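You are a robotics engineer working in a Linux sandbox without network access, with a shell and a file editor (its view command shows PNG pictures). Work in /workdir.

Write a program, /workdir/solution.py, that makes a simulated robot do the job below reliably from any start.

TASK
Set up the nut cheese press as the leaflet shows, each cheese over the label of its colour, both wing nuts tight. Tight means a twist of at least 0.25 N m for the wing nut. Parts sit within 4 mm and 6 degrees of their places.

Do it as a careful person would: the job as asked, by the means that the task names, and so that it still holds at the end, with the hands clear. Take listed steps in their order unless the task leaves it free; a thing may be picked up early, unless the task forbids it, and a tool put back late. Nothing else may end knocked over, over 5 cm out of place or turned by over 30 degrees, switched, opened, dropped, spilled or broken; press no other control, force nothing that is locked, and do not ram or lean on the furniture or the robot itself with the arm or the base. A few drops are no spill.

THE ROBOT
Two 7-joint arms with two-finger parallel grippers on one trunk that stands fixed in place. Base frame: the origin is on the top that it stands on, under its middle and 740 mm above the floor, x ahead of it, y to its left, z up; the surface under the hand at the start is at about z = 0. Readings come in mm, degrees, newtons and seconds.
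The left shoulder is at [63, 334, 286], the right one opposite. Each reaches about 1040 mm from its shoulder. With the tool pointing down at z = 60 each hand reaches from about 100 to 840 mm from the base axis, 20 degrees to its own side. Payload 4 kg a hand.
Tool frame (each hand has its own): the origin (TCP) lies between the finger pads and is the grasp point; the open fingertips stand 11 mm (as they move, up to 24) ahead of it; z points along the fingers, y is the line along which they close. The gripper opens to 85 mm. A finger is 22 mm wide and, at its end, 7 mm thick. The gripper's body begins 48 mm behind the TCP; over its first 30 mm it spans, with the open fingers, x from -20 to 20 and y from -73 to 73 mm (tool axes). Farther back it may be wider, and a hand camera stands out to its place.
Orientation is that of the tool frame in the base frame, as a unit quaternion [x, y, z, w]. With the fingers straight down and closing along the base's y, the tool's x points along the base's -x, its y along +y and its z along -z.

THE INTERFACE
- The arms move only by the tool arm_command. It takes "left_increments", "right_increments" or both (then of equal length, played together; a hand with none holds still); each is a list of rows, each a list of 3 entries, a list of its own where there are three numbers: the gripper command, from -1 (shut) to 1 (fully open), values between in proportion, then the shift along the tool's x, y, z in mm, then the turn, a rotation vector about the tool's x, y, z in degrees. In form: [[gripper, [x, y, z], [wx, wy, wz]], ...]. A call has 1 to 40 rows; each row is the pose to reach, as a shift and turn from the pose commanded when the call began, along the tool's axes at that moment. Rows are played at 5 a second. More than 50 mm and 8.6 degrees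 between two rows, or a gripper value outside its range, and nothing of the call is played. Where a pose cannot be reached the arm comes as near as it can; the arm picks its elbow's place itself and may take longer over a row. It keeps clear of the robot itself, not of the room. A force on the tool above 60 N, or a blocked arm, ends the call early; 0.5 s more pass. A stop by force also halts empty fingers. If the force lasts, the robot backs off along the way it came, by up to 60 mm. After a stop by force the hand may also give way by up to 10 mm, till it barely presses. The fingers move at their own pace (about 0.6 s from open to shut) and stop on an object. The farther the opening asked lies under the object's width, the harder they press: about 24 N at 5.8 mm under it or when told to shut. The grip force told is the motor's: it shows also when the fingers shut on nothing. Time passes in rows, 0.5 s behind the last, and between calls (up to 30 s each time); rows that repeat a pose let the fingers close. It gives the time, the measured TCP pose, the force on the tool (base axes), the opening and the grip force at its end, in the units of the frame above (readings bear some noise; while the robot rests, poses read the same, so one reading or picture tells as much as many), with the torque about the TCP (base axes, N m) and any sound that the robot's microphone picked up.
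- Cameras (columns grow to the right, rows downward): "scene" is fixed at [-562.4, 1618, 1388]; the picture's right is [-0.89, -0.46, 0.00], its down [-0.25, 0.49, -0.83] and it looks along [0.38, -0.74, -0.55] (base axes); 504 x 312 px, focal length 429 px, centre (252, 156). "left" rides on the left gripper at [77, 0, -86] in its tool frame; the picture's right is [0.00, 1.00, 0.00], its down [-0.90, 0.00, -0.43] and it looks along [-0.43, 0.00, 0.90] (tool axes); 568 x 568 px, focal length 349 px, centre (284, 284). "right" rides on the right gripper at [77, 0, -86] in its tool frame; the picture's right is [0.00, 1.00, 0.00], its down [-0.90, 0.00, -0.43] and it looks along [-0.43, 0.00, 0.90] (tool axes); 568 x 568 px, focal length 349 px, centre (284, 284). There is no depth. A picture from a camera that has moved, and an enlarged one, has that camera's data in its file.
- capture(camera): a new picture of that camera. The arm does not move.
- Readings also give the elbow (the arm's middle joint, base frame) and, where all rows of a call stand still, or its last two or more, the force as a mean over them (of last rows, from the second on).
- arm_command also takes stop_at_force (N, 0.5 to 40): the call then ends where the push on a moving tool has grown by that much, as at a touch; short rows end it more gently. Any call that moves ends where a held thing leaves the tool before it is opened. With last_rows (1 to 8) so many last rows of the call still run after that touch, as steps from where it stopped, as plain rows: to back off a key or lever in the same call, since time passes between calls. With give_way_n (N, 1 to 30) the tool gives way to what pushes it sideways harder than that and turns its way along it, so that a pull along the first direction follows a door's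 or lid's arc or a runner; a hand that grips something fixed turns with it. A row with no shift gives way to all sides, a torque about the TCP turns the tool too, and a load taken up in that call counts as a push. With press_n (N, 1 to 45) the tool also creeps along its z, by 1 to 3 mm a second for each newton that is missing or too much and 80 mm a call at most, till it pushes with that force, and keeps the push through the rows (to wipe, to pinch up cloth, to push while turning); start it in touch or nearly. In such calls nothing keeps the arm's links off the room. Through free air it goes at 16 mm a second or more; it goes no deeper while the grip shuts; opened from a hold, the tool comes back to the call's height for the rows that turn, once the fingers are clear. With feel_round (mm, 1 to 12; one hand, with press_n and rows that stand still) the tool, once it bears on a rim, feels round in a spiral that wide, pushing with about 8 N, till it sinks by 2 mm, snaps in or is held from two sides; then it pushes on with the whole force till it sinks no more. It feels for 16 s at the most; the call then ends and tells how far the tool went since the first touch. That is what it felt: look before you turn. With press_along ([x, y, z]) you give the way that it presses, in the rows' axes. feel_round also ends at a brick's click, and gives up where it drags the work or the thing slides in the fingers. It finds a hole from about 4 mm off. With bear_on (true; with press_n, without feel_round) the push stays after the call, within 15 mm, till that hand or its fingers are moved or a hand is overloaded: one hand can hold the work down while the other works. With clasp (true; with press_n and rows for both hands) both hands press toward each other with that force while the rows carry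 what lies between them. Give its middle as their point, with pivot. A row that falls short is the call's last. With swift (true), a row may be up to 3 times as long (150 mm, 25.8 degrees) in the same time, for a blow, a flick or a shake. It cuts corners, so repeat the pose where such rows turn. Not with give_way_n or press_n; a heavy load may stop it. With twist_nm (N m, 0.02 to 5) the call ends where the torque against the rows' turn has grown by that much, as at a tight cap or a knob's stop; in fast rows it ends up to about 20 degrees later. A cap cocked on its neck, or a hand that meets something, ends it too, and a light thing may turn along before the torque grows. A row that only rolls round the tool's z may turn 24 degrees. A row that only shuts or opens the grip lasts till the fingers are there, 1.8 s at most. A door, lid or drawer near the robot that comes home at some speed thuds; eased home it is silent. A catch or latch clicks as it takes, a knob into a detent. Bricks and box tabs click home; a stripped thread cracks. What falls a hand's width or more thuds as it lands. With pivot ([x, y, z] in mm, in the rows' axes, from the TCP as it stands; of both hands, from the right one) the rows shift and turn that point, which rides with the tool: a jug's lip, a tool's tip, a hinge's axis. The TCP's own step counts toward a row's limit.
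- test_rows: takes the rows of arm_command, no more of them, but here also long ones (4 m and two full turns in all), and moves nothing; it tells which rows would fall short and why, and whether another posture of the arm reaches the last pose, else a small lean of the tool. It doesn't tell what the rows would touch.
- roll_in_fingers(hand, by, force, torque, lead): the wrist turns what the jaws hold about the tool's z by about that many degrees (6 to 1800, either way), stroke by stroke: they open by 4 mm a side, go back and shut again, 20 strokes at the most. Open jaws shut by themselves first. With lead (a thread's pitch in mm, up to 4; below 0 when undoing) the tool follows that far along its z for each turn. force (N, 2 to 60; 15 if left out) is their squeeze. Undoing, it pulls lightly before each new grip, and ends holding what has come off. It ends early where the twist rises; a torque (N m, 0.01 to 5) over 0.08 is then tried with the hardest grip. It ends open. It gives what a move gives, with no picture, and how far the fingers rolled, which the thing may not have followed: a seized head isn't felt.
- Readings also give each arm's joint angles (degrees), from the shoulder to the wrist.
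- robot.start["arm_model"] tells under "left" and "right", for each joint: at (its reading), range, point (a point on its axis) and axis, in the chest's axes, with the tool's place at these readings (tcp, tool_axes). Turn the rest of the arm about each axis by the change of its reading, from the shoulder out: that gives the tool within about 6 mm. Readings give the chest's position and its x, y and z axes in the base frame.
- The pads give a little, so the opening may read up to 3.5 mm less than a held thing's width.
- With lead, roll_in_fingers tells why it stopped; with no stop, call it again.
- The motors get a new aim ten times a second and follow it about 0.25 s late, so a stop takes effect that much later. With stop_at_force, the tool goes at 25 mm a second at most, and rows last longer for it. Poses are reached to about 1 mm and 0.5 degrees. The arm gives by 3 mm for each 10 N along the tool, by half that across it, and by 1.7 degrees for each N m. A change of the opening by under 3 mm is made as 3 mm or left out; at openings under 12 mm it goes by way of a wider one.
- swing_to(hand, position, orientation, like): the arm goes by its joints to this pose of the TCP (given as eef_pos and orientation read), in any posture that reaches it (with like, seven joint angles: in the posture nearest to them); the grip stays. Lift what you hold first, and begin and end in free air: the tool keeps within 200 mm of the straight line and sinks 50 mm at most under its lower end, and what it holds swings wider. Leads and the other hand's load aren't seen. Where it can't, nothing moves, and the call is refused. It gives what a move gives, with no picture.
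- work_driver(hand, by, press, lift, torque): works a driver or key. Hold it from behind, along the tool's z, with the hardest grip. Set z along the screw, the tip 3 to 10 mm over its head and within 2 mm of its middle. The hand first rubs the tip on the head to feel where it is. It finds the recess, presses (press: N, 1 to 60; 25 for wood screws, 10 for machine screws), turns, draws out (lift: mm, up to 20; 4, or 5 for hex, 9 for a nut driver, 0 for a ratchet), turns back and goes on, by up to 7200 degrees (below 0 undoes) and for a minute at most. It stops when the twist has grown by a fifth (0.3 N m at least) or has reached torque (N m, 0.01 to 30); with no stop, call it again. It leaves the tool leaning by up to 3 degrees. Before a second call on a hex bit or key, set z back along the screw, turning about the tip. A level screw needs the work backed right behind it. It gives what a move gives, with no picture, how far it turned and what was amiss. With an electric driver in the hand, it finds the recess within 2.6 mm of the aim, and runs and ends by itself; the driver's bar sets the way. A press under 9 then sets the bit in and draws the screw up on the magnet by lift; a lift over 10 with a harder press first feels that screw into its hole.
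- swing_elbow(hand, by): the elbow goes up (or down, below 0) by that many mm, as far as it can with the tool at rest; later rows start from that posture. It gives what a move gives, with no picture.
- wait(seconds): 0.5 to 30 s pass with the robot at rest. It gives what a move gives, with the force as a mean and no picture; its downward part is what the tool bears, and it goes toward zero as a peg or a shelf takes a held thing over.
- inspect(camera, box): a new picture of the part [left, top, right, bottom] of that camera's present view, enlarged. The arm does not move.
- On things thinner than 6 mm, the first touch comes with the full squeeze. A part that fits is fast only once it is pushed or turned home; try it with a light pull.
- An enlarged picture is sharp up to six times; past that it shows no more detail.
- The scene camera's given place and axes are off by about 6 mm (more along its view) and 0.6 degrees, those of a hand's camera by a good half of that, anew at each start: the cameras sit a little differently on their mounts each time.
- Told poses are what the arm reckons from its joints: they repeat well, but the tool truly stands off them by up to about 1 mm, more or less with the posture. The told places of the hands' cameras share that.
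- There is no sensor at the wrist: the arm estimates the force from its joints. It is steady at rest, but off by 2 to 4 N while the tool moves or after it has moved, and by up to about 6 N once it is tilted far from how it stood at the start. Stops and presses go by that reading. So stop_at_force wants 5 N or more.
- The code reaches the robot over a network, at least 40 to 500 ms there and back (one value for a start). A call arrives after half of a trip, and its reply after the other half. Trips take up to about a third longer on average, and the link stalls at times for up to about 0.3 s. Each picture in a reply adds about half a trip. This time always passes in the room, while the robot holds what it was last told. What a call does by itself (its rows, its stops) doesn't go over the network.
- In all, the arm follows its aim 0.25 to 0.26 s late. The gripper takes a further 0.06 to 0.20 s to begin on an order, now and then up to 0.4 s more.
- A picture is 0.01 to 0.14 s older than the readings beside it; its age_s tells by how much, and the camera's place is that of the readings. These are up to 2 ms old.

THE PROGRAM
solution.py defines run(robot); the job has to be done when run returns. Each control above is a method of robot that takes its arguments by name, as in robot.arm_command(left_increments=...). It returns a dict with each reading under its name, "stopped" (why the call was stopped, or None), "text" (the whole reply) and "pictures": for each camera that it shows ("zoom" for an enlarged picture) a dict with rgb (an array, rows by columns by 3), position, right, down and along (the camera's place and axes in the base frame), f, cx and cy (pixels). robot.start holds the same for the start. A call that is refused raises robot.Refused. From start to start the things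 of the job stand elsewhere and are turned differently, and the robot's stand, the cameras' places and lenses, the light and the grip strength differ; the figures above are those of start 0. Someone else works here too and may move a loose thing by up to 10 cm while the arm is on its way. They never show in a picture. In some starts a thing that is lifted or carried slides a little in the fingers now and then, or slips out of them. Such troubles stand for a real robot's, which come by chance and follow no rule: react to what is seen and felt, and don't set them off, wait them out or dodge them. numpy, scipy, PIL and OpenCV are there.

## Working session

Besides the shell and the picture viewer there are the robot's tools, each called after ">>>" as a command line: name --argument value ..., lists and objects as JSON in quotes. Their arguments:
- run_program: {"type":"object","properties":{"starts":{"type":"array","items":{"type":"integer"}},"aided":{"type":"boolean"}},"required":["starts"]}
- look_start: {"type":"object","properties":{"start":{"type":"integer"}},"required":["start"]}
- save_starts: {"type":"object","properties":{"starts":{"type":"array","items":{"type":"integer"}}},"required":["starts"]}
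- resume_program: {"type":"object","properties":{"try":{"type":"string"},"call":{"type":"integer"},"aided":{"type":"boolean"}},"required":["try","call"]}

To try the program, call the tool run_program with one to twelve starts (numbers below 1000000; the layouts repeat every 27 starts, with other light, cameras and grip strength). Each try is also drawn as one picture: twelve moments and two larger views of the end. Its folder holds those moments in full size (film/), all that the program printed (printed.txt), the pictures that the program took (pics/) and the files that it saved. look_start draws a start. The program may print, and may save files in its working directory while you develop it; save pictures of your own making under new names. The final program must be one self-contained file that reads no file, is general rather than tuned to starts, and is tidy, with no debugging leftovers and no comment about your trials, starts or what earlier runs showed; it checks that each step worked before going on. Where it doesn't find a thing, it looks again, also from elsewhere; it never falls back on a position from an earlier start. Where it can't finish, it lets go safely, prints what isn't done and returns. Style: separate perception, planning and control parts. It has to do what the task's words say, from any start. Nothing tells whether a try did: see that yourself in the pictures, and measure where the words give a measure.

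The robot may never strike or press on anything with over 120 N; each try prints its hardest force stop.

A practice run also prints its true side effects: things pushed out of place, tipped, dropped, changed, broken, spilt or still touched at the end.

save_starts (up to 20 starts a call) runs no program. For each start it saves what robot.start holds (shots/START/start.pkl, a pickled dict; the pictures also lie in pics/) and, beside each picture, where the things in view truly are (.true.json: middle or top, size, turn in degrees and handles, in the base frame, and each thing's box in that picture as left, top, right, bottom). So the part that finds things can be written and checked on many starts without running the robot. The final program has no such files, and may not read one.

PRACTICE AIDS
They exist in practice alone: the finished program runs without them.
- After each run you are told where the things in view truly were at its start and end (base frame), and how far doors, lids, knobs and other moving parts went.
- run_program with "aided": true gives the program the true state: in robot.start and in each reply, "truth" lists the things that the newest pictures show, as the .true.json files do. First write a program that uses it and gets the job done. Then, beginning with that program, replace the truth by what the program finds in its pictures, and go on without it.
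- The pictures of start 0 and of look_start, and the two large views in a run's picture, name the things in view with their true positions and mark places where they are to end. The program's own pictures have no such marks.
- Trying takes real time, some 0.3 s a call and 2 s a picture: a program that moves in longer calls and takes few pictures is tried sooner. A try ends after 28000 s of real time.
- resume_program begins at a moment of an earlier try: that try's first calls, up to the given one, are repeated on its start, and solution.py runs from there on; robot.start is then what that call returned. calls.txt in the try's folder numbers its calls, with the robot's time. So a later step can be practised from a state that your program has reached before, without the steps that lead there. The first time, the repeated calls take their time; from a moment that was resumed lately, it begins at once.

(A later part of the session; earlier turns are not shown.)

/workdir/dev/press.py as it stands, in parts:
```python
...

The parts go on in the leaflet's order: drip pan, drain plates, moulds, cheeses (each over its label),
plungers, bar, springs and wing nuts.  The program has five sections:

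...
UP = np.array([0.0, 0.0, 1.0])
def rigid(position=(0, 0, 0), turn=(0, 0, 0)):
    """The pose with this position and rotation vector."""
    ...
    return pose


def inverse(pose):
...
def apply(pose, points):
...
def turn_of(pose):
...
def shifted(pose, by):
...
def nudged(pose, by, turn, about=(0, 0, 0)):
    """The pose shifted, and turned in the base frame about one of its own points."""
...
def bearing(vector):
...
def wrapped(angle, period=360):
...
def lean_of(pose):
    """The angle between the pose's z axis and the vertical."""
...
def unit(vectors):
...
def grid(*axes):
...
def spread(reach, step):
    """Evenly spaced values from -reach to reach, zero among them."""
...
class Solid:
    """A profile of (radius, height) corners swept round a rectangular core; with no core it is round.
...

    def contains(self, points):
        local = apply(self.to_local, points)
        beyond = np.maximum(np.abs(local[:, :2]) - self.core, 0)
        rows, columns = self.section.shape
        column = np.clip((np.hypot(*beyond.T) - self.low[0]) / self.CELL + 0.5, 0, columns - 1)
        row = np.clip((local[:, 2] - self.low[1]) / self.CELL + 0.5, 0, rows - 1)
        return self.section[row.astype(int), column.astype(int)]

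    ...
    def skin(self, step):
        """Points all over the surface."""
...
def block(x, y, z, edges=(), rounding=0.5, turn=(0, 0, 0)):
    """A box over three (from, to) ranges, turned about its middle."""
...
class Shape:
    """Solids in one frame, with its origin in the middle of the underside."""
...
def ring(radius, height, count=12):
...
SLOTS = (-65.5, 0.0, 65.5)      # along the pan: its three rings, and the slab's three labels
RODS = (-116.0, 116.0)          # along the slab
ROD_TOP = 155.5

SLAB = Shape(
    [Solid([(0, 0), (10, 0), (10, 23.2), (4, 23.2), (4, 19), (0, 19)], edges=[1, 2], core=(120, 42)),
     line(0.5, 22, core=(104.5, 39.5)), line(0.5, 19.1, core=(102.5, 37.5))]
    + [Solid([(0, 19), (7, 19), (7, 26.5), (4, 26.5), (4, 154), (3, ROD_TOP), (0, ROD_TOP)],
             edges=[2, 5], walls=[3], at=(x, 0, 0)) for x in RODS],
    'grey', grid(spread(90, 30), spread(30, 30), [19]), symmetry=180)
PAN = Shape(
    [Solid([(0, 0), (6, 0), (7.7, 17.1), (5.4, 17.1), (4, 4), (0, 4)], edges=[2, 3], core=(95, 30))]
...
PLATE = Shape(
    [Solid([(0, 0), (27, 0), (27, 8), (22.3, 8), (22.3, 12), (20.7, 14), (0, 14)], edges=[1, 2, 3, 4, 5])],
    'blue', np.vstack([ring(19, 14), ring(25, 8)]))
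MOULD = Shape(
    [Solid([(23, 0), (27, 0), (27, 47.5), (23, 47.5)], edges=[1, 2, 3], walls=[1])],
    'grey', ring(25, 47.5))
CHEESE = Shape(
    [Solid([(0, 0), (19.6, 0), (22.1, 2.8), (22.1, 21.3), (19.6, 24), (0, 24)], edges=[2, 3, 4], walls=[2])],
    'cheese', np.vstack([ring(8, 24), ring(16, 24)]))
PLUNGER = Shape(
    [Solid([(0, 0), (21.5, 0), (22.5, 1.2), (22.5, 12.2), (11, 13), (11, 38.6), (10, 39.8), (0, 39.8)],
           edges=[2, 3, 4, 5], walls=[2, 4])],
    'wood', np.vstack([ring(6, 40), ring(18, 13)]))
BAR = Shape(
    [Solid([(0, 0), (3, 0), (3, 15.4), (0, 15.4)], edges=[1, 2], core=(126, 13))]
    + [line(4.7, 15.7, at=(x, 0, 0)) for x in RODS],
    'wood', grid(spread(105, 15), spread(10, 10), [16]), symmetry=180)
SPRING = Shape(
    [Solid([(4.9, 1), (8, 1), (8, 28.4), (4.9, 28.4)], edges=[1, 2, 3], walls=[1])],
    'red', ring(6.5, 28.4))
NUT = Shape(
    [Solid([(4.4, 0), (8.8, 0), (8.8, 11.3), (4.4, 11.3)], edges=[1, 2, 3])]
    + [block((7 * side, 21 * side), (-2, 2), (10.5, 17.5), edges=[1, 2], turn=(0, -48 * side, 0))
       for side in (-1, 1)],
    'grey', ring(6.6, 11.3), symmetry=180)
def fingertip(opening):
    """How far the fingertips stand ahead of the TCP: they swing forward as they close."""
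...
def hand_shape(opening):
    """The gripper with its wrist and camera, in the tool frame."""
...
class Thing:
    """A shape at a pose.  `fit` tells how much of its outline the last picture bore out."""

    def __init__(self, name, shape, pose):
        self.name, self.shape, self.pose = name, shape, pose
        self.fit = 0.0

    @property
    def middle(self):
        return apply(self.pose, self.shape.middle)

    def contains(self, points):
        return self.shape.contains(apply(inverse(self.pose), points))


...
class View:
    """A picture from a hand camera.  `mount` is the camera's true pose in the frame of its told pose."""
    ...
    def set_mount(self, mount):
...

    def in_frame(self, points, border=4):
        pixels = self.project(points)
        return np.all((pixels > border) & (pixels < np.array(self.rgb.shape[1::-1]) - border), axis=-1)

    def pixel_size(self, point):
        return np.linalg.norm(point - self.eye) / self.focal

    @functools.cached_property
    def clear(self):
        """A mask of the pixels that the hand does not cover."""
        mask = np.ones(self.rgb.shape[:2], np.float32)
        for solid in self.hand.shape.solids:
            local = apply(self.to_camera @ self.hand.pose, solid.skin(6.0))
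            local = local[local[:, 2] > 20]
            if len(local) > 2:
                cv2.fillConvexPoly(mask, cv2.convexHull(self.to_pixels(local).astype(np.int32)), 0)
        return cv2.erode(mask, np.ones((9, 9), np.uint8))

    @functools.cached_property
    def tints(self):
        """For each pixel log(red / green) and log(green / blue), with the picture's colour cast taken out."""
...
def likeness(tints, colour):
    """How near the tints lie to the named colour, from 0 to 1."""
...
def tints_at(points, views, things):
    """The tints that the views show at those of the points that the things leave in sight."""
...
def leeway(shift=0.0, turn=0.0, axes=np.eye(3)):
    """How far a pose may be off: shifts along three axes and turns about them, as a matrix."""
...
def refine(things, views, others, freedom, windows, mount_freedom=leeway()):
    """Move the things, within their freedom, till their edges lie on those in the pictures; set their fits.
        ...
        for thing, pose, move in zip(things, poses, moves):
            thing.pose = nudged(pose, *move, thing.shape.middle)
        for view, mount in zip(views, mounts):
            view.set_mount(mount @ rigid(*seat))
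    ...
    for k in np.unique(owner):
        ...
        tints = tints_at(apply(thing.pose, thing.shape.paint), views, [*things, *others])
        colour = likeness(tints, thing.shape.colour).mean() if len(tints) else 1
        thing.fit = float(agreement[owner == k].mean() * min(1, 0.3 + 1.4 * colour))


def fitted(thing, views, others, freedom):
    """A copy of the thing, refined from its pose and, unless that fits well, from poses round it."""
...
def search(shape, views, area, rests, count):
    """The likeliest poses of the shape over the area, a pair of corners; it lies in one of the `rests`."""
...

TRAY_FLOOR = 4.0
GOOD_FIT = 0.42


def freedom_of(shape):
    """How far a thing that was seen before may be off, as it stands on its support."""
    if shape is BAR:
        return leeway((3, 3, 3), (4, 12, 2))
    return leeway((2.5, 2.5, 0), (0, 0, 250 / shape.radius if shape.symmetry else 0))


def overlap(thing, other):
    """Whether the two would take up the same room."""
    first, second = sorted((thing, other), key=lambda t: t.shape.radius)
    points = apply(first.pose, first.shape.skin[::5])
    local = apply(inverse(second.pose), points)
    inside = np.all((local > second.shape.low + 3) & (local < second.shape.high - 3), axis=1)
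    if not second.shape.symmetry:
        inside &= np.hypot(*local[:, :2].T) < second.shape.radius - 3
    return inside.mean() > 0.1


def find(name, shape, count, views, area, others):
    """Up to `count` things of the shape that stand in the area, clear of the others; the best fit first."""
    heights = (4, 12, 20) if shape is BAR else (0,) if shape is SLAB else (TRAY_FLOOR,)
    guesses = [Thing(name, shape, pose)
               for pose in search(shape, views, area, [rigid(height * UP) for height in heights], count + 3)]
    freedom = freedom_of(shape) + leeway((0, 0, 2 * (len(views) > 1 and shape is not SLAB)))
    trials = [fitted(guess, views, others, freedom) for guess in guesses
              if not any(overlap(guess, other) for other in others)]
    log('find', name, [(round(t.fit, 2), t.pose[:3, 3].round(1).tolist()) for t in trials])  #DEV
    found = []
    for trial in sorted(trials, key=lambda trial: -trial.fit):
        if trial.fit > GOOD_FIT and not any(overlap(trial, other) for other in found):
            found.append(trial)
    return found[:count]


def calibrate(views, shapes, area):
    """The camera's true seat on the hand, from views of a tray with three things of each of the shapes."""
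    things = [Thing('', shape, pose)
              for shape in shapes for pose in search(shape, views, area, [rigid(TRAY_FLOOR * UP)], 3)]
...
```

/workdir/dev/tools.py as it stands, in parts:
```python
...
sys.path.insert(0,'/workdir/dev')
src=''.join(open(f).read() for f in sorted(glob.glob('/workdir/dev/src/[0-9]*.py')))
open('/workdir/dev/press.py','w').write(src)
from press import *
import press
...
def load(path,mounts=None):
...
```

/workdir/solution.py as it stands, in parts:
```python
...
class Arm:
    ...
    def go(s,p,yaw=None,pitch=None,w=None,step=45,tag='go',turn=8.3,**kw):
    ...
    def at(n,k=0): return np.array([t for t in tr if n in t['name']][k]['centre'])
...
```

View /tmp/m.png

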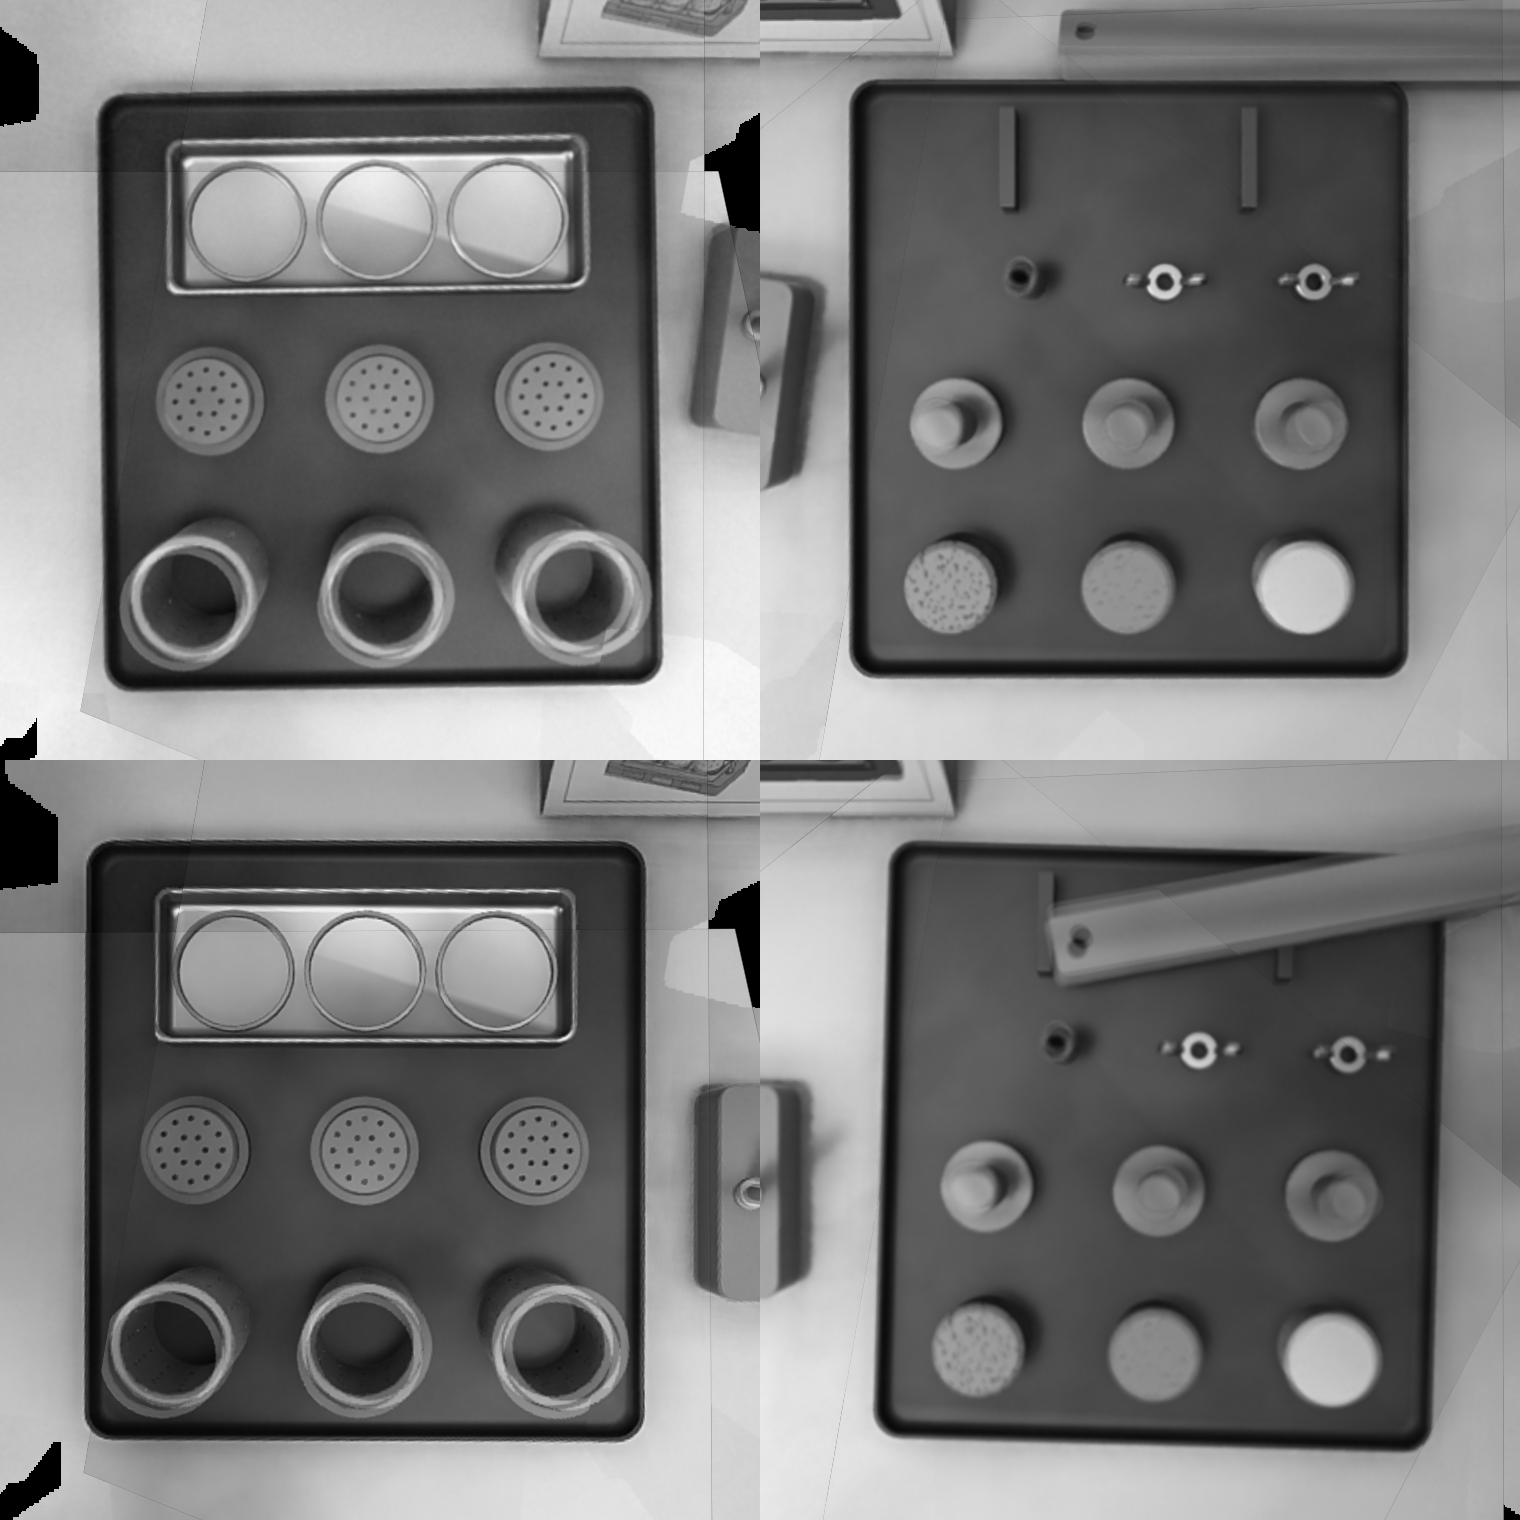

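```bash
cd /workdir; python - <<'E'
p='dev/src/2_shapes.py'
s=open(p).read()
s=s.replace("""ROD_TOP = 155.5

""","""ROD_TOP = 155.5
TRAY_FLOOR = 4.0

TRAY = Shape(
    [Solid([(0, 0), (12, 0), (12, 13), (5, 13), (5, TRAY_FLOOR), (0, TRAY_FLOOR)], edges=[2], core=(137, 127.5))],
    'grey', grid(spread(120, 40), spread(120, 40), [TRAY_FLOOR]), symmetry=180)
RAILS = Shape([block((84, 136), (y - 4, y + 4), (TRAY_FLOOR, 16)) for y in (-60, 60)])    # on the bar's tray
""")
s=s.replace("""PAN = Shape(""","""ROD = Shape(
    [Solid([(0, 120), (4, 120), (4, 154), (3, ROD_TOP), (0, ROD_TOP)], edges=[2, 3], walls=[1])],
    'grey', ring(1.5, ROD_TOP))
PAN = Shape(""")
s=s.replace("""    def contains(self, points):
        inside = np.all((points > self.low)""","""    @functools.cached_property
    def fine_skin(self):
        return np.vstack([solid.skin(1.4) for solid in self.solids])

    def contains(self, points):
        inside = np.all((points > self.low)""")
open(p,'w').write(s)

p='dev/src/4_search.py'
s=open(p).read()
s=s[:s.index("TRAY_FLOOR = 4.0")]
s+='''GOOD_FIT = 0.42


def freedom_of(shape):
    """How far a thing that was seen before may be off, as it stands on its support."""
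    return leeway((2.5, 2.5, 0), (0, 0, 250 / shape.radius if shape.symmetry else 0))


def overlap(thing, other):
    """Whether the two would take up the same room."""
    first, second = sorted((thing, other), key=lambda t: t.shape.radius)
    local = apply(inverse(second.pose) @ first.pose, first.shape.skin[::5])
    inside = np.all((local > second.shape.low + 3) & (local < second.shape.high - 3), axis=1)
    if second.shape is SLAB:
        inside &= local[:, 2] < 16
    elif not second.shape.symmetry:
        inside &= np.hypot(*local[:, :2].T) < second.shape.radius - 3
    return inside.mean() > 0.1


def calibrate(views, shapes, area):
    """The camera's true seat on the hand, from views of a tray with three things of each of the shapes."""
    things = [Thing('', shape, pose)
              for shape in shapes for pose in search(shape, views, area, [rigid(TRAY_FLOOR * UP)], 3)]
    refine(things, views, [], leeway((3, 3, 0)), (7, 5, 4, 3, 2, 1.5), leeway((1.5, 1.5, 4), 0.3))
    things = [thing for thing in things if thing.fit > 0.3]
    refine(things, views, [], leeway((1, 1, 0)), (2, 1.5, 1, 1), leeway((0.7, 0.7, 2), 0.15))
    log('mount', views[0].mount[:3, 3], turn_of(views[0].mount), [round(t.fit, 2) for t in things])  #DEV
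    return views[0].mount


def read_labels(slab, views, others):
    """The tints of the three labels on the slab's side, in the order of SLOTS; None if they don't show."""
    for side in (-1, 1):
        patches = [apply(slab.pose, grid(slot + np.array([-19, -17, 17, 19]), [52 * side], (9, 12, 15)))
                   for slot in SLOTS]
        tints = [tints_at(patch, views, [slab, *others]) for patch in patches]
        if min(map(len, tints)) >= 6:
            tints = np.array([np.median(tint, axis=0) for tint in tints])
            if np.ptp(tints, axis=0).max() > 0.25:
                return tints
    return None


def matched(cheeses, labels):
    """The cheeses in the order of the labels that are nearest to their tints."""
    _, order = linear_sum_assignment([[((label - cheese.tint) ** 2).sum() for cheese in cheeses] for label in labels])
    return [cheeses[k] for k in order]


class Scene:
    """What is known of the things on the counter.  `press` lists the slab and the parts that sit on it."""

    def __init__(self):
        self.fixtures, self.things, self.press = [], [], []

    def all(self, shape):
        return [thing for thing in self.things if thing.shape is shape]

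    def besides(self, *things):
        return [other for other in self.things if other not in things]

    def floor_at(self, point):
        on_tray = any(thing.shape is TRAY and thing.contains([[*point[:2], 2]])[0] for thing in self.fixtures)
        return TRAY_FLOOR if on_tray else 0.0

    def add_tray(self, views, area, with_rails):
        for pose in search(TRAY, views, area, [np.eye(4)], 1):
            tray = fitted(Thing('tray', TRAY, pose), views, [], freedom_of(TRAY))
            log('tray', tray.fit, tray.pose[:3, 3], bearing(tray.pose[:3, 0]))  #DEV
            self.fixtures.append(tray)
            if with_rails:
                facing_away = rigid(tray.pose[:3, 3], wrapped(bearing(tray.pose[:3, 0]), 180) * UP)
                self.fixtures.append(Thing('rails', RAILS, facing_away))

    def find(self, name, shape, count, views, area, others):
        """Up to `count` things of the shape that stand in the area, clear of the others."""
        heights = (4, 12, 20) if shape is BAR else (0,) if shape is SLAB else (TRAY_FLOOR,)
        found = []
        for pose in search(shape, views, area, [rigid(height * UP) for height in heights], count + 4):
            guess = Thing(name, shape, pose)
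            if sum(thing.fit > 0.58 for thing in found) == count or any(overlap(guess, t) for t in others):
                continue
            if shape is BAR:
                trial = fitted(guess, views, others, leeway((4, 4, 4), (18, 4, 2), pose[:3, :3]))
            else:
                pose[2, 3] = self.floor_at(pose[:3, 3])
                trial = fitted(guess, views, others, freedom_of(shape))
            log('find', name, trial.fit, trial.pose[:3, 3], turn_of(trial.pose))  #DEV
            rivals = [thing for thing in found if overlap(trial, thing)]
            if trial.fit > max([GOOD_FIT] + [rival.fit for rival in rivals]):
                found = [thing for thing in found if thing not in rivals] + [trial]
        return sorted(found, key=lambda thing: -thing.fit)[:count]

    def discover(self, name, shape, count, views, area):
        """Add things of the shape till there are `count`; tell whether there are."""
        missing = count - len(self.all(shape))
        if missing:
            self.things += self.find(name, shape, missing, views, area, self.things)
        return len(self.all(shape)) == count

    def move(self, thing, pose):
        """Set a thing's pose; the press moves as a whole."""
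        motion = pose @ inverse(thing.pose)
        for other in self.press if thing in self.press else [thing]:
            other.pose = motion @ other.pose

    def follow(self, thing, views):
        """Correct the pose of a thing that is about where it was; tell whether it is."""
        seen = fitted(thing, views, self.besides(thing), freedom_of(thing.shape))
        log('follow', thing.name, seen.fit, seen.pose[:3, 3], seen.pose[:3, 3] - thing.pose[:3, 3])  #DEV
        if seen.fit > GOOD_FIT:
            self.move(thing, seen.pose)
        return seen.fit > GOOD_FIT

    def seek(self, thing, views, reach):
        """Find a thing within `reach` of where it was; tell whether it is there."""
        area = thing.pose[:2, 3] + np.array([[-reach], [reach]])
        others = self.besides(*self.press) if thing in self.press else self.besides(thing)
        for seen in self.find(thing.name, thing.shape, 1, views, area, others):
            turn = bearing(seen.pose[:3, 0]) - bearing(thing.pose[:3, 0])
            self.move(thing, seen.pose @ rigid(turn=(wrapped(turn, thing.shape.symmetry or 1) - turn) * UP))
            return True
        return False
'''
open(p,'w').write(s)
p='dev/src/3_perception.py'
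s=open(p).read()
s=s.replace('''    """A shape at a pose.  `fit` tells how much of its outline the last picture bore out."""''','''    """A shape at a pose.  `fit` tells how well pictures bore it out, `tint` what colour they showed."""''')
s=s.replace("""        self.fit = 0.0

    @property""","""        self.fit, self.tint = 0.0, None

    @property""")
s=s.replace("""        colour = likeness(tints, thing.shape.colour).mean() if len(tints) else 1
        thing.fit = float(agreement[owner == k].mean() * min(1, 0.3 + 1.4 * colour))
""","""        thing.fit = float(agreement[owner == k].mean())
        if len(tints):
            thing.fit *= min(1, 0.3 + 1.4 * likeness(tints, thing.shape.colour).mean())
            thing.tint = np.median(tints, axis=0)
""")
open(p,'w').write(s)
E
cat > dev/src/5_planning.py <<'E'


# ====================================================================================== planning

SHOULDERS = {'left': np.array([60.0, 330.0, 286.0]), 'right': np.array([60.0, -330.0, 286.0])}
UPPER_ARM, FOREARM, WRIST = 420.0, 314.0, 309.5
DOWNWARD = rigid(turn=(0, 180, 0))

# How a part is held: its width there, the openings to come down and to let go with, the opening asked to
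# squeeze it, the height of the fingertips on it, and the tool's offsets along it and pitches to choose from.
Grip = collections.namedtuple('Grip', 'width approach release squeeze tips offsets pitches')
GRIPS = {
    PAN: Grip(76, 85, 85, 0, 10.0, (0, 12, -12), (0, 6, -6)),
    PLATE: Grip(44.6, 56, 50, 0, 8.6, (0,), (0,)),
    MOULD: Grip(54, 66, 60, 0, 26, (0,), (0, 6, -6, 12, -12, 18)),
    CHEESE: Grip(44.2, 58, 50, 42, 12.5, (0,), (0, 6, -6, 12, -12, 18)),
    PLUNGER: Grip(22, 36, 32, 0, 22, (0,), (0, 6, -6, 12, -12, 18)),
    BAR: Grip(32, 50, 44, 0, 2.5, (0, 15, -15), (0,)),
    SPRING: Grip(16.4, 30, 26, 0, 14, (0,), (0, 6, -6, 12, -12)),
    NUT: Grip(17.6, 34, 52, 0, 2.4, (0,), (0,)),
}


def hand_pose(stance):
    """The tool's pose for a stance: x, y, z, yaw, and the lean as a turn about x and y."""
    return rigid(stance[:3], (*stance[4:], 0)) @ rigid(turn=stance[3] * UP) @ DOWNWARD


def wrist_from_shoulder(pose, side):
    return pose[:3, 3] - WRIST * pose[:3, 2] - SHOULDERS[side]


def stance_of(pose, side):
    """The stance for a pose, its yaw counted within the one turn that the last joint can make."""
    lean = unit(np.cross(pose[:3, 2], UP)) * (180 - lean_of(pose))
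    yaw = bearing((rigid(turn=-lean) @ pose @ DOWNWARD)[:3, 0])
    azimuth = bearing(wrist_from_shoulder(pose, side))
    return np.array([*pose[:3, 3], azimuth + (yaw - azimuth) % 360, *lean[:2]])


def within_reach(pose, side, spare=0):
    """Whether the arm reaches the pose with its elbow in front and its last joint well within range."""
    wrist = wrist_from_shoulder(pose, side)
    distance = np.linalg.norm(wrist)
    if not 260 + spare < distance < 715 - spare:
        return False
    elevation = np.degrees(np.arcsin(wrist[2] / distance)
                           + np.arccos((UPPER_ARM ** 2 + distance ** 2 - FOREARM ** 2) / (2 * UPPER_ARM * distance)))
    return elevation < 92 - spare and abs(stance_of(pose, side)[3] - bearing(wrist) - 180) < 165 - 2 * spare


def swivel_of(elbow, pose, side):
    """The angle by which the elbow stands out of the upright plane through shoulder and wrist."""
    axis = unit(wrist_from_shoulder(pose, side))
    across = unit(np.cross(UP, axis))
    elbow = elbow - SHOULDERS[side]
    return bearing((elbow @ np.cross(axis, across), elbow @ across))


@functools.lru_cache(maxsize=None)
def hand_points(opening):
    """The points of the hand's skin that can meet something from above."""
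    points = hand_shape(opening).skin
    points = points[np.argsort(-points[:, 2])]
    _, lowest = np.unique(np.round(points / (3, 3, 12)), axis=0, return_index=True)
    return points[lowest]


class Terrain:
    """A map of the heights of the things on the counter and of what stands behind and beside them."""
    CELL, CORNER, SIZE = 1.5, np.array([0.0, -780.0]), (540, 1000)

    def __init__(self, things):
        x, y = np.indices(self.SIZE) * self.CELL + self.CORNER[:, None, None]
        leaflet = np.clip((x - 528) * np.tan(np.radians(60)), 0, 280) * ((y > -262) & (y < 200))
        jars, cloth = 200 * ((x > 605) & (np.abs(y) > 300)), 40 * (y < -565)
        self.heights = np.max([leaflet, jars, cloth], axis=0).astype(np.float32)
        for thing in things:
            points = apply(thing.pose, thing.shape.fine_skin)
            np.maximum.at(self.heights, self.cells(points), points[:, 2])
        self.widened = {}

    def cells(self, points):
        return tuple(np.clip((points[:, :2] - self.CORNER) / self.CELL + 0.5, 0, np.array(self.SIZE) - 1).astype(int).T)

    def rise(self, points, margin):
        """How far the points would have to rise to clear all that stands within `margin` of them."""
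        if margin not in self.widened:
            size = 2 * round(margin / self.CELL) + 1
            self.widened[margin] = cv2.dilate(self.heights, cv2.getStructuringElement(cv2.MORPH_ELLIPSE, (size, size)))
        return (self.widened[margin][self.cells(points)] - points[:, 2]).max()

    def crowding(self, points):
        """A cost for coming straight down to the points: it grows as they near things, and is large at a touch."""
        return sum(weight * np.clip(self.rise(points, margin), 0, 25)
                   for margin, weight in ((1.5, 30), (4.5, 1.5), (7.5, 0.6), (13.5, 0.2)))


def holds(shape):
    """The ways to hold a part, as poses of the tool in the part's frame, each with its cost."""
    grip = GRIPS[shape]
    for offset, pitch in grid(grip.offsets, grip.pitches):
        tips = grip.tips + 11 * np.sin(np.radians(abs(pitch)))
        yield (rigid((offset, 0, tips), (0, pitch, 0)) @ DOWNWARD @ rigid(-fingertip(grip.width) * UP),
               0.15 * abs(pitch) + 0.1 * abs(offset))


def options(terrain, side, shape, pose, hold, opening):
    """The tool poses that give this hold on a part at this pose, as (cost, yaw, tool pose)."""
    points = np.vstack([hand_points(round(opening)), hand_points(round(GRIPS[shape].width))])
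    found = []
    for spin in np.arange(0, 360, shape.symmetry or 15):
        tool = pose @ rigid(turn=spin * UP) @ hold
        if within_reach(tool, side, 6) and within_reach(shifted(tool, 70 * UP), side, 6):
            found.append((terrain.crowding(apply(tool, points)), stance_of(tool, side)[3], tool))
    return found


def plan_grasp(terrain, side, part, destination, yaw):
    """The tool pose at which to take the part so that it can be let go at the destination; None if there is none."""
    grip, best = GRIPS[part.shape], (60, None)
    for hold, effort in holds(part.shape):
        puts = options(terrain, side, part.shape, destination, hold, grip.release)
        for cost, pick_yaw, tool in options(terrain, side, part.shape, part.pose, hold, grip.approach):
            for put_cost, put_yaw, _ in puts:
                total = effort + cost + put_cost + 0.02 * (abs(pick_yaw - yaw) + abs(put_yaw - pick_yaw))
                if total < best[0]:
                    best = total, tool
    log('grasp', part.name, best[0], best[1] is not None and stance_of(best[1], side))  #DEV
    return best[1]


def plan_release(terrain, side, shape, destination, hold, yaw):
    """The tool pose at which to let go of a part that is held in this way; None if there is none."""
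    puts = [(cost + 0.02 * abs(put_yaw - yaw), k, tool) for k, (cost, put_yaw, tool)
            in enumerate(options(terrain, side, shape, destination, hold, GRIPS[shape].release)) if cost < 60]
    log('release', puts and (min(puts)[0], stance_of(min(puts)[2], side)))  #DEV
    return min(puts)[2] if puts else None


def between(corners, shift, turn, ease=False):
    """Stances along the corners, at most `shift` and `turn` apart; with `ease` closer at both ends."""
    corners = np.array(corners)
    lengths = [max(np.linalg.norm(step[:3]) / shift, np.linalg.norm(step[3:]) / turn)
               for step in np.diff(corners, axis=0)]
    marks = np.concatenate([[0], np.cumsum(lengths)])
    count = max(1, int(np.ceil(marks[-1])))
    places = np.arange(1, count + 1) / count
    if ease and count > 1:
        places = np.append(places - 0.5 / count, 1)
    return np.column_stack([np.interp(places * marks[-1], marks, values) for values in corners.T])


def plan_route(terrain, side, start, goal, points):
    """Tool poses from start to goal: straight up, level and low round or over what is in the way, straight down.

    `points` are those of the hand and its load, in the tool frame.
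    """
    first, last = stance_of(start, side), stance_of(goal, side)
    if np.linalg.norm((last - first)[[0, 1, 3, 4, 5]]) < 5:
        return [hand_pose(stance) for stance in between([first, last], 45, 8, ease=True)]
    best = None
    xs = [(first[0] + last[0]) / 2, *np.arange(230, 500, 45)]
    gates = [(xs[0], (first[1] + last[1]) / 2)] + [(x, y) for x in xs[1:] for y in (first[1], last[1])]
    for gate in gates if np.linalg.norm((last - first)[:2]) > 100 else gates[:1]:
        before, after = np.linalg.norm(gate - first[:2]), np.linalg.norm(gate - last[:2])
        middle = first + (last - first) * before / (before + after + 1e-6)
        middle[:2] = gate
        corners = np.array([first, middle, last])
        corners[:, 2] = max(first[2], last[2])
        if best and before + after + 4 * corners[0, 2] >= best[0]:
            continue
        poses = [hand_pose(stance) for stance in between(corners, 14, 8)]
        rise = max(0, 14 + max(terrain.rise(apply(pose, points), 13.5) for pose in poses))
        corners[:, 2] += rise
        strain = sum(not within_reach(shifted(pose, rise * UP), side) for pose in poses)
        cost = before + after + 4 * corners[0, 2] + 300 * strain
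        if best is None or cost < best[0] - 20:
            best = cost, corners
    corners = best[1]
    legs = [leg for leg in ([first, corners[0]], corners, [corners[2], last]) if np.ptp(leg, axis=0).max() > 0.5]
    return [hand_pose(stance) for leg in legs for stance in between(leg, 45, 8, ease=True)]


def viewpoints(terrain, side, point, height, yaw):
    """Two tool poses from which the camera looks down on the point from different sides."""
    poses = [hand_pose([*point[:2] - 25 * np.array([np.cos(np.radians(turn)), np.sin(np.radians(turn))]),
                        height, turn, *lean])
             for lean in ((0, 0), (0, 12)) for turn in range(0, 360, 30)]
    poses = [pose for pose in poses if within_reach(pose, side, 3)
             and terrain.rise(apply(pose, hand_points(85)), 13.5) < -14]
    chosen = []
    for away in (0, 120)[:len(poses)]:
        chosen.append(min(poses, key=lambda pose: abs(abs(stance_of(pose, side)[3] - yaw) - away) - lean_of(pose)))
        yaw = stance_of(chosen[-1], side)[3]
    return chosen
E
cat > dev/src/6_control.py <<'E'


# ======================================================================================= control

class Arm:
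    """One arm with its gripper and camera.  `pose` is the tool's measured pose, `aim` the commanded one."""

    def __init__(self, robot, side):
        self.robot, self.side = robot, side
        self.mount, self.opening, self.aim = np.eye(4), 85.0, None
        self.read(robot.start)

    def read(self, reply):
        def reading(name):
            return np.array(reply[f'{self.side}_{name}'], float)

        self.pose = rigid(reading('eef_pos'), Rotation.from_quat(reading('orientation')).as_rotvec(degrees=True))
        self.width, self.squeeze = float(reading('grip_width')), float(reading('gripper_force'))
        self.force, self.torque, self.elbow = reading('force'), reading('ft_torque'), reading('elbow')
        if self.aim is None or np.linalg.norm(turn_of(inverse(self.aim) @ self.pose)) > 1:
            self.aim = self.pose.copy()
        elif reply.get('stopped') or np.linalg.norm((self.aim - self.pose)[:3, 3]) > 1.3:
            self.aim = shifted(self.aim, (self.pose - self.aim)[:3, 3])

    @property
    def yaw(self):
        return stance_of(self.aim, self.side)[3]

    def play(self, poses, openings=None, **guards):
        """Move through the poses, a row each.  Returns why the move was stopped, or None."""
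        openings = np.broadcast_to(self.opening if openings is None else openings, len(poses))
        for first in range(0, len(poses), 40):
            batch = list(zip(poses, openings))[first:first + 40]
            steps = [(inverse(self.aim) @ pose, opening) for pose, opening in batch]
            rows = [[float(opening / 42.5 - 1), step[:3, 3].tolist(), turn_of(step).tolist()]
                    for step, opening in steps]
            reply = self.robot.arm_command(**{f'{self.side}_increments': rows}, **guards)
            self.aim, self.opening = batch[-1]
            log_move(self, reply, len(rows), guards)  #DEV
            self.read(reply)
            if reply['stopped']:
                return reply['stopped']
        return None

    def line(self, goal, step=45):
        """Poses on the straight way to a goal that is turned but little from the aim."""
        stances = between([stance_of(self.aim, self.side), stance_of(goal, self.side)], step, 8)
        return [hand_pose(stance) for stance in stances]

    def shift(self, by, step=45, **guards):
        return self.play(self.line(shifted(self.aim, by), step), **guards)

    def lower(self, depth, sideways=(0, 0), step=4):
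        """Go down gently till something is felt or the depth is reached."""
        above = shifted(self.aim, (*sideways, 0))
        drops = np.linspace(0, depth, int(np.ceil(depth / step)) + 1)[1:]
        return self.play([shifted(above, -drop * UP) for drop in drops], stop_at_force=7)

    def grip(self, opening):
        self.play([self.aim], opening)

    def roll(self, by, step=15):
        return [self.aim @ rigid(turn=angle * UP) for angle in np.linspace(0, by, int(np.ceil(abs(by) / step)) + 1)[1:]]

    def raise_elbow(self):
        """Keep the elbow from wandering sideways, where the room has a shelf and a camera post."""
        for _ in range(4):
            if abs(swivel_of(self.elbow, self.pose, self.side)) < 18:
                break
            self.read(self.robot.swing_elbow(hand=self.side, by=200))
            log('elbow', swivel_of(self.elbow, self.pose, self.side))  #DEV

    def look(self):
        picture = self.robot.capture(camera=self.side)['pictures'][self.side]
        return View(picture, self.pose, self.width, self.mount)
E
cat > dev/src/7_job.py <<'E'


# =========================================================================================== job

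class Mishap(Exception):
    """A step went wrong and may be tried again."""


class GiveUp(Exception):
    """The job cannot be finished."""


# Where a part goes: the part that it is aligned with, its place in that part's frame, how far above that place
# it first meets its guide, and how far above it it is let go.
Seat = collections.namedtuple('Seat', 'base place entry drop', defaults=[0])

# Stances from which each hand surveys its side of the counter, and the areas that it searches.
SURVEYS = {'left': [(450, -10, 280, 0, 0, 10), (270, -20, 200, 0, 0, -10), (410, 280, 265, 90, 0, 0),
                    (385, 290, 200, 170, 0, 0), (350, 280, 135, 250, 0, 0)],
           'right': [(420, -340, 265, 70, 0, 0), (420, -360, 265, 170, 0, 0), (380, -330, 195, 270, 0, 0),
                     (340, -320, 135, 200, 0, 0)]}
AREAS = {'left': [(180, -180), (540, 470)], 'right': [(180, -560), (600, 200)]}
PARTS = {'left': [('drip pan', PAN, 1), ('slab', SLAB, 1), ('drain plate', PLATE, 3), ('mould', MOULD, 3)],
         'right': [('bar', BAR, 1), ('plunger', PLUNGER, 3), ('cheese', CHEESE, 3), ('spring', SPRING, 2),
                   ('wing nut', NUT, 2)]}


def seat_pose(seat):
    """The upright pose of a part on its seat."""
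    return rigid(apply(seat.base.pose, seat.place), bearing(seat.base.pose[:3, 0]) * UP)


class Job:
    def __init__(self, robot):
        self.left, self.right = Arm(robot, 'left'), Arm(robot, 'right')
        self.scene = Scene()
        self.labels = None

    # ---- getting about

    def terrain(self, *without):
        return Terrain(self.scene.fixtures + self.scene.besides(*without))

    def travel(self, arm, goal, opening=None, load=None):
        """Take the hand to the goal.  `load` is the part that it holds, with the tool's pose in that part."""
        opening = arm.opening if opening is None else opening
        if load:
            part, hold = load
            points = np.vstack([hand_points(round(arm.width)), apply(inverse(hold), part.shape.skin)])
        else:
            points = np.vstack([hand_points(round(arm.width)), hand_points(round(opening))])
        route = plan_route(self.terrain(load and load[0]), arm.side, arm.aim, goal, points)
        stopped = arm.play(route, [arm.opening] * min(2, len(route) - 1) + [opening] * max(1, len(route) - 2))
        if stopped:
            raise Mishap(stopped)
        arm.raise_elbow()

    def look_from(self, arm, poses):
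        views = []
        for pose in poses:
            self.travel(arm, pose, 85)
            views.append(arm.look())
        return views

    def park(self, arm):
        self.travel(arm, hand_pose((420, SHOULDERS[arm.side][1], 230, arm.yaw, 0, 0)))

    # ---- finding things

    def survey(self):
        middle_views = []
        for arm, shapes in ((self.left, (PLATE, MOULD)), (self.right, (CHEESE, PLUNGER))):
            arm.raise_elbow()
            views = self.look_from(arm, map(hand_pose, SURVEYS[arm.side]))
            arm.mount = calibrate(views[-4:], shapes, AREAS[arm.side])
            for view in views:
                view.set_mount(arm.mount)
            middle_views += views[:-3] if arm is self.left else []
            self.scene.add_tray(views, (370, 300 * np.sign(SHOULDERS[arm.side][1])) + np.array([[-90], [90]]),
                                with_rails=arm is self.right)
            for name, shape, count in PARTS[arm.side]:
                if not self.scene.discover(name, shape, count, views + middle_views * (shape is SPRING),
                                           AREAS[arm.side]):
                    raise GiveUp(f'found too few of: {name}')
        self.scene.press = self.scene.all(SLAB)
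        self.labels = read_labels(self.scene.press[0], middle_views[1:], [])
        log('labels', self.labels, [t.tint for t in self.scene.all(CHEESE)])  #DEV

    def relocate(self, arm, thing):
        """Look for a thing that is not where it was."""
        for height, reach in ((170, 130), (250, 260)):
            views = self.look_from(arm, viewpoints(self.terrain(), arm.side, thing.middle, height, arm.yaw))
            if views and self.scene.seek(thing, views, reach):
                return
        raise GiveUp(f'lost the {thing.name}')

    # ---- taking and placing

    def take(self, arm, part, destination):
        """Grasp the part so that it can be let go at the destination.  Returns the tool's pose in the part."""
        grip = GRIPS[part.shape]
        for _ in range(4):
            tool = plan_grasp(self.terrain(part), arm.side, part, destination, arm.yaw)
            if tool is None:
                raise GiveUp(f'the {part.name} is out of reach')
            hold, before = inverse(part.pose) @ tool, part.middle
            self.travel(arm, shifted(tool, max(60, part.shape.radius) * UP), grip.approach)
            if not self.scene.follow(part, [arm.look()]):
                self.relocate(arm, part)
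            elif np.linalg.norm(part.middle - before) < 5:
                break
        else:
            raise Mishap(f'the {part.name} does not stay in one place')
        tool = part.pose @ hold
        arm.aim_roll = None
        gap = (tool - arm.pose)[:3, 3]
        near = shifted(arm.aim @ rigid(turn=turn_of(inverse(arm.pose) @ tool)[2] * UP), gap + 26 * UP)
        arm.play(arm.line(near))
        gap = (tool - arm.pose)[:3, 3]
        if arm.lower(-gap[2], gap[:2], step=5) and arm.pose[2, 3] > tool[2, 3] + 2:
            raise Mishap(f'the fingers met something at the {part.name}')
        arm.grip(grip.squeeze)
        if not self.holding(arm, part):
            raise Mishap(f'the fingers missed the {part.name}')
        hold = inverse(part.pose) @ arm.pose
        return hold @ rigid((0, apply(inverse(hold), part.shape.middle)[1], 0))

    @staticmethod
    def holding(arm, part):
        return -3.5 < arm.width - GRIPS[part.shape].width < 2.5 and arm.squeeze > 1

    def carry(self, arm, part, hold, seat):
        """Bring the part over its seat and look at both.  Returns the part's true pose in the tool frame."""
        for _ in range(3):
            destination = shifted(seat_pose(seat), seat.drop * UP)
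            tool = plan_release(self.terrain(part), arm.side, part.shape, destination, hold, arm.yaw)
            if tool is None:
                raise Mishap(f'the {part.name} cannot be set down as it is held')
            aside, above = {BAR: ((0, 34, 0), 12), SPRING: ((-8, 12, 0), 22), NUT: ((-8, 14, 0), 22)}.get(
                part.shape, ((0, 0, 0), 12))
            self.travel(arm, shifted(tool @ rigid(aside), (seat.entry - seat.drop + above) * UP), load=(part, hold))
            part.pose = arm.pose @ inverse(hold)
            if not self.holding(arm, part):
                raise Mishap(f'the {part.name} slipped out')
            view = arm.look()
            seen = fitted(part, [view], self.scene.besides(part),
                          leeway((1.5, 0.3, 1), (0.3, 3, 3 * (part.shape is NUT)), arm.pose[:3, :3]))
            log('held', part.name, seen.fit, (inverse(part.pose) @ seen.pose)[:3, 3], turn_of(inverse(part.pose) @ seen.pose))  #DEV
            if seen.fit > GOOD_FIT:
                part.pose, hold = seen.pose, inverse(seen.pose) @ arm.pose
            self.sight(seat, part, view)
            if lean_of(part.pose) < 2.5:
                return hold
        raise Mishap(f'the {part.name} does not stay upright in the fingers')

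    def sight(self, seat, part, view):
        """Correct the place of the press from a picture of the seat."""
        if part.shape in (SPRING, NUT):
            rod = Thing('rod', ROD, seat.base.pose @ rigid((*seat.place[:2], 0)))
            seen = fitted(rod, [view], self.scene.besides(seat.base), leeway((1.5, 1.5, 0)))
            log('rod', seen.fit, (seen.pose - rod.pose)[:3, 3])  #DEV
            if seen.fit > 0.3:
                self.scene.move(seat.base, shifted(seat.base.pose, (seen.pose - rod.pose)[:3, 3]))
        elif not self.scene.follow(seat.base, [view]):
            log('base not seen')  #DEV

    def set_down(self, arm, part, hold, seat, depth):
        """Lower the part from over its seat by way of the guide; return how far above the seat it came to rest."""
        def gap():
            part.pose = arm.pose @ inverse(hold)
            return (seat_pose(seat) - part.pose)[:3, 3]

        turn = wrapped(bearing(seat_pose(seat)[:3, 0]) - bearing(part.pose[:3, 0]), 180) * (part.shape in (PAN, BAR))
        motion = nudged(part.pose, gap() + (seat.entry + 5) * UP, turn * UP) @ inverse(part.pose)
        arm.play(arm.line(motion @ arm.aim, 20))
        log('entry', gap(), wrapped(bearing(seat_pose(seat)[:3, 0]) - bearing(part.pose[:3, 0]), 180))  #DEV
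        arm.lower(-gap()[2] - depth, gap()[:2], step=3)
        log('seat', part.name, gap(), arm.force)  #DEV
        return -gap()[2]

    def feel_in(self, arm, force):
        down = (inverse(arm.aim)[:3, :3] @ -UP).tolist()
        arm.play([arm.aim] * 2, press_n=force, press_along=down, feel_round=3)

    def put(self, arm, part, hold, seat):
        slack = min(3, (seat.entry - seat.drop) / 2)
        for attempt in range(3):
            hold = self.carry(arm, part, hold, seat)
            left = self.set_down(arm, part, hold, seat, seat.drop or -2) - seat.drop
            if left > slack and attempt and part.shape is not CHEESE:
                self.feel_in(arm, 10)
                left = (arm.pose @ inverse(hold) - seat_pose(seat))[2, 3]
                log('felt', left)  #DEV
            if left < slack:
                return
        raise Mishap(f'the {part.name} does not go in')

    def let_go(self, arm, opening, lift=55):
        arm.play([arm.aim] + arm.line(shifted(arm.aim, lift * UP), 20), opening)

    def check(self, arm, part, seat):
        """See that the part sits in its place."""
        part.pose = seat_pose(seat)
        seen = fitted(part, [arm.look()], self.scene.besides(part), leeway((1.5, 1.5, 1.5), (2, 2, 1)))
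        log('check', part.name, seen.fit, (seen.pose - part.pose)[:3, 3], lean_of(seen.pose))  #DEV

    def install(self, arm, part, seat):
        log('=====', part.name)  #DEV
        hold = self.take(arm, part, shifted(seat_pose(seat), seat.drop * UP))
        self.put(arm, part, hold, seat)
        self.let_go(arm, GRIPS[part.shape].release)
        self.check(arm, part, seat)
        self.scene.press.append(part)
        return part

    # ---- the leaflet

    def nearest(self, shape, seat):
        """The loose part of this shape that lies nearest to the seat."""
        return min((thing for thing in self.scene.all(shape) if thing not in self.scene.press),
                   key=lambda thing: np.linalg.norm((thing.pose - seat_pose(seat))[:3, 3]))

    def install_each(self, arm, shape, seats):
        return [self.install(arm, self.nearest(shape, seat), seat) for seat in seats]

    def assemble(self):
        self.survey()
        left, right, slab = self.left, self.right, self.scene.press[0]
        cheeses = matched(self.scene.all(CHEESE), self.labels)
        pan, = self.install_each(left, PAN, [Seat(slab, (0, 0, 19), 4.2)])
        plates = self.install_each(left, PLATE, [Seat(pan, (x, 0, 4.3), 3.3) for x in SLOTS])
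        moulds = self.install_each(left, MOULD, [Seat(plate, (0, 0, 8), 6) for plate in plates])
        self.park(left)
        for cheese, mould in zip(cheeses, moulds):
            self.install(right, cheese, Seat(mould, (0, 0, 6), 42, 31))
        self.install_each(right, PLUNGER, [Seat(mould, (0, 0, 30), 18) for mould in moulds])
        self.install_each(right, BAR, [Seat(slab, (0, 0, 101.3), ROD_TOP - 101.3)])
        self.install_each(right, SPRING, [Seat(slab, (x, 0, 117), ROD_TOP - 117) for x in RODS])


def run(robot):
    job = Job(robot)
    try:
        job.assemble()
    except (GiveUp, Mishap) as reason:
        print('Not done:', reason)
E
cat > dev/harness.py <<'E'


# ---------------------------------------------------------------- development harness
import pickle, time, traceback
np.set_printoptions(precision=2, suppress=True, linewidth=250)
_LOG = []; _CALLS = []; _T0 = time.time()
def _fmt(a):
    if isinstance(a, float): return '%.2f' % a
    if isinstance(a, (tuple, list)): return '(' + ' '.join(map(_fmt, a)) + ')'
    return str(a).replace('\n', '')
def log(*a):
    _LOG.append('#%d ' % len(_CALLS) + ' '.join(map(_fmt, a)))
    if ECHO: print(_LOG[-1])
ECHO = False
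def log_move(arm, reply, n, guards):
    s = arm.side; p = np.array(reply[s + '_eef_pos'])
    pose = rigid(p, Rotation.from_quat(reply[s + '_orientation']).as_rotvec(degrees=True))
    log('   %s t=%.1f n=%d' % (s[0], reply['time_s'], n), stance_of(pose, s).round(1), 'e', p - arm.aim[:3, 3], turn_of(pose @ inverse(arm.aim)).round(1),
        'w', reply[s + '_grip_width'], reply[s + '_gripper_force'], 'F', np.array(reply[s + '_force']), 'Tz', reply[s + '_ft_torque'][2],
        'sw %.0f q7 %.0f' % (swivel_of(np.array(reply[s + '_elbow']), pose, s), reply[s + '_joint angles'][6]), ' '.join(guards),
        *[l for l in reply['text'].split('\n') if l and not l.startswith(('time', 'left', 'right', 'chest', 'truth'))])
class _Recorder:
    def __init__(self, robot): self.robot, self.start, self.Refused = robot, robot.start, robot.Refused
    def __getattr__(self, name):
        def call(**kw):
            try: r = getattr(self.robot, name)(**kw)
            except self.Refused as e:
                _CALLS.append((name, kw, {'refused': str(e)})); raise
            keep = dict(r); keep['pictures'] = {k: {**v, 'rgb': cv2.imencode('.png', np.ascontiguousarray(v['rgb']))[1]} for k, v in (r.get('pictures') or {}).items()}
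            _CALLS.append((name, kw, keep)); return r
        return call
_run = run
def run(robot):
    try: _run(_Recorder(robot))
    except Exception:
        log(traceback.format_exc()); print(traceback.format_exc()[-600:])
    log('real %.0f s' % (time.time() - _T0))
    open('log.txt', 'w').write('\n'.join(_LOG) + '\n')
    pickle.dump(({k: v for k, v in robot.start.items() if k != 'pictures'}, _CALLS), open('calls.pkl', 'wb'))
E
cat > dev/build.py <<'E'
import glob,sys
src=''.join(open(f).read() for f in sorted(glob.glob('/workdir/dev/src/[0-9]*.py')))
dev=src+open('/workdir/dev/harness.py').read()
open('/workdir/dev/press.py','w').write(dev)
final=''.join(l for l in src.splitlines(True) if not l.rstrip().endswith('#DEV'))
open('/workdir/dev/final.py','w').write(final)
if len(sys.argv)>1 and sys.argv[0].endswith('build.py'):
    open('/workdir/solution.py','w').write(final if sys.argv[1]=='final' else dev+''.join(open(f).read() for f in sys.argv[2:]))
E
python - <<'E'
p='/workdir/dev/tools.py'
s=open(p).read()
a=s.index("src=''.join"); b=s.index('from press import')
s=s[:a]+'import build\n'+s[b:]
open(p,'w').write(s)
E
cd /workdir; python dev/build.py dev; python -c "
import sys,time; sys.path.insert(0,'dev')
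t=time.time()
from tools import *
print(time.time()-t, len(hand_points(44)), len(hand_shape(44).skin))
for side in SURVEYS:
  for s in SURVEYS[side]: print(side,s,within_reach(hand_pose(s),side),within_reach(hand_pose(s),side,6),stance_of(hand_pose(s),side), hand_pose(s)[:3,2])
"
```

```text
0.5059990882873535 5909 16904
left (450, -10, 280, 0, 0, 10) True True [450. -10. 280.   0.   0.  10.] [-0.17  0.   -0.98]
left (270, -20, 200, 0, 0, -10) True True [270. -20. 200.   0.   0. -10.] [ 0.17  0.   -0.98]
left (410, 280, 265, 90, 0, 0) True True [410. 280. 265.  90.   0.  -0.] [ 0.  0. -1.]
left (385, 290, 200, 170, 0, 0) True True [385. 290. 200. 170.   0.   0.] [-0.  0. -1.]
left (350, 280, 135, 250, 0, 0) True True [350. 280. 135. 250.  -0.   0.] [-0. -0. -1.]
right (420, -340, 265, 70, 0, 0) True True [ 420. -340.  265.   70.    0.   -0.] [ 0.  0. -1.]
right (420, -360, 265, 170, 0, 0) True True [ 420. -360.  265.  170.    0.    0.] [-0.  0. -1.]
right (380, -330, 195, 270, 0, 0) True True [ 380. -330.  195.  270.   -0.    0.] [-0. -0. -1.]
right (340, -320, 135, 200, 0, 0) True True [ 340. -320.  135.  200.   -0.    0.] [-0. -0. -1.]
```

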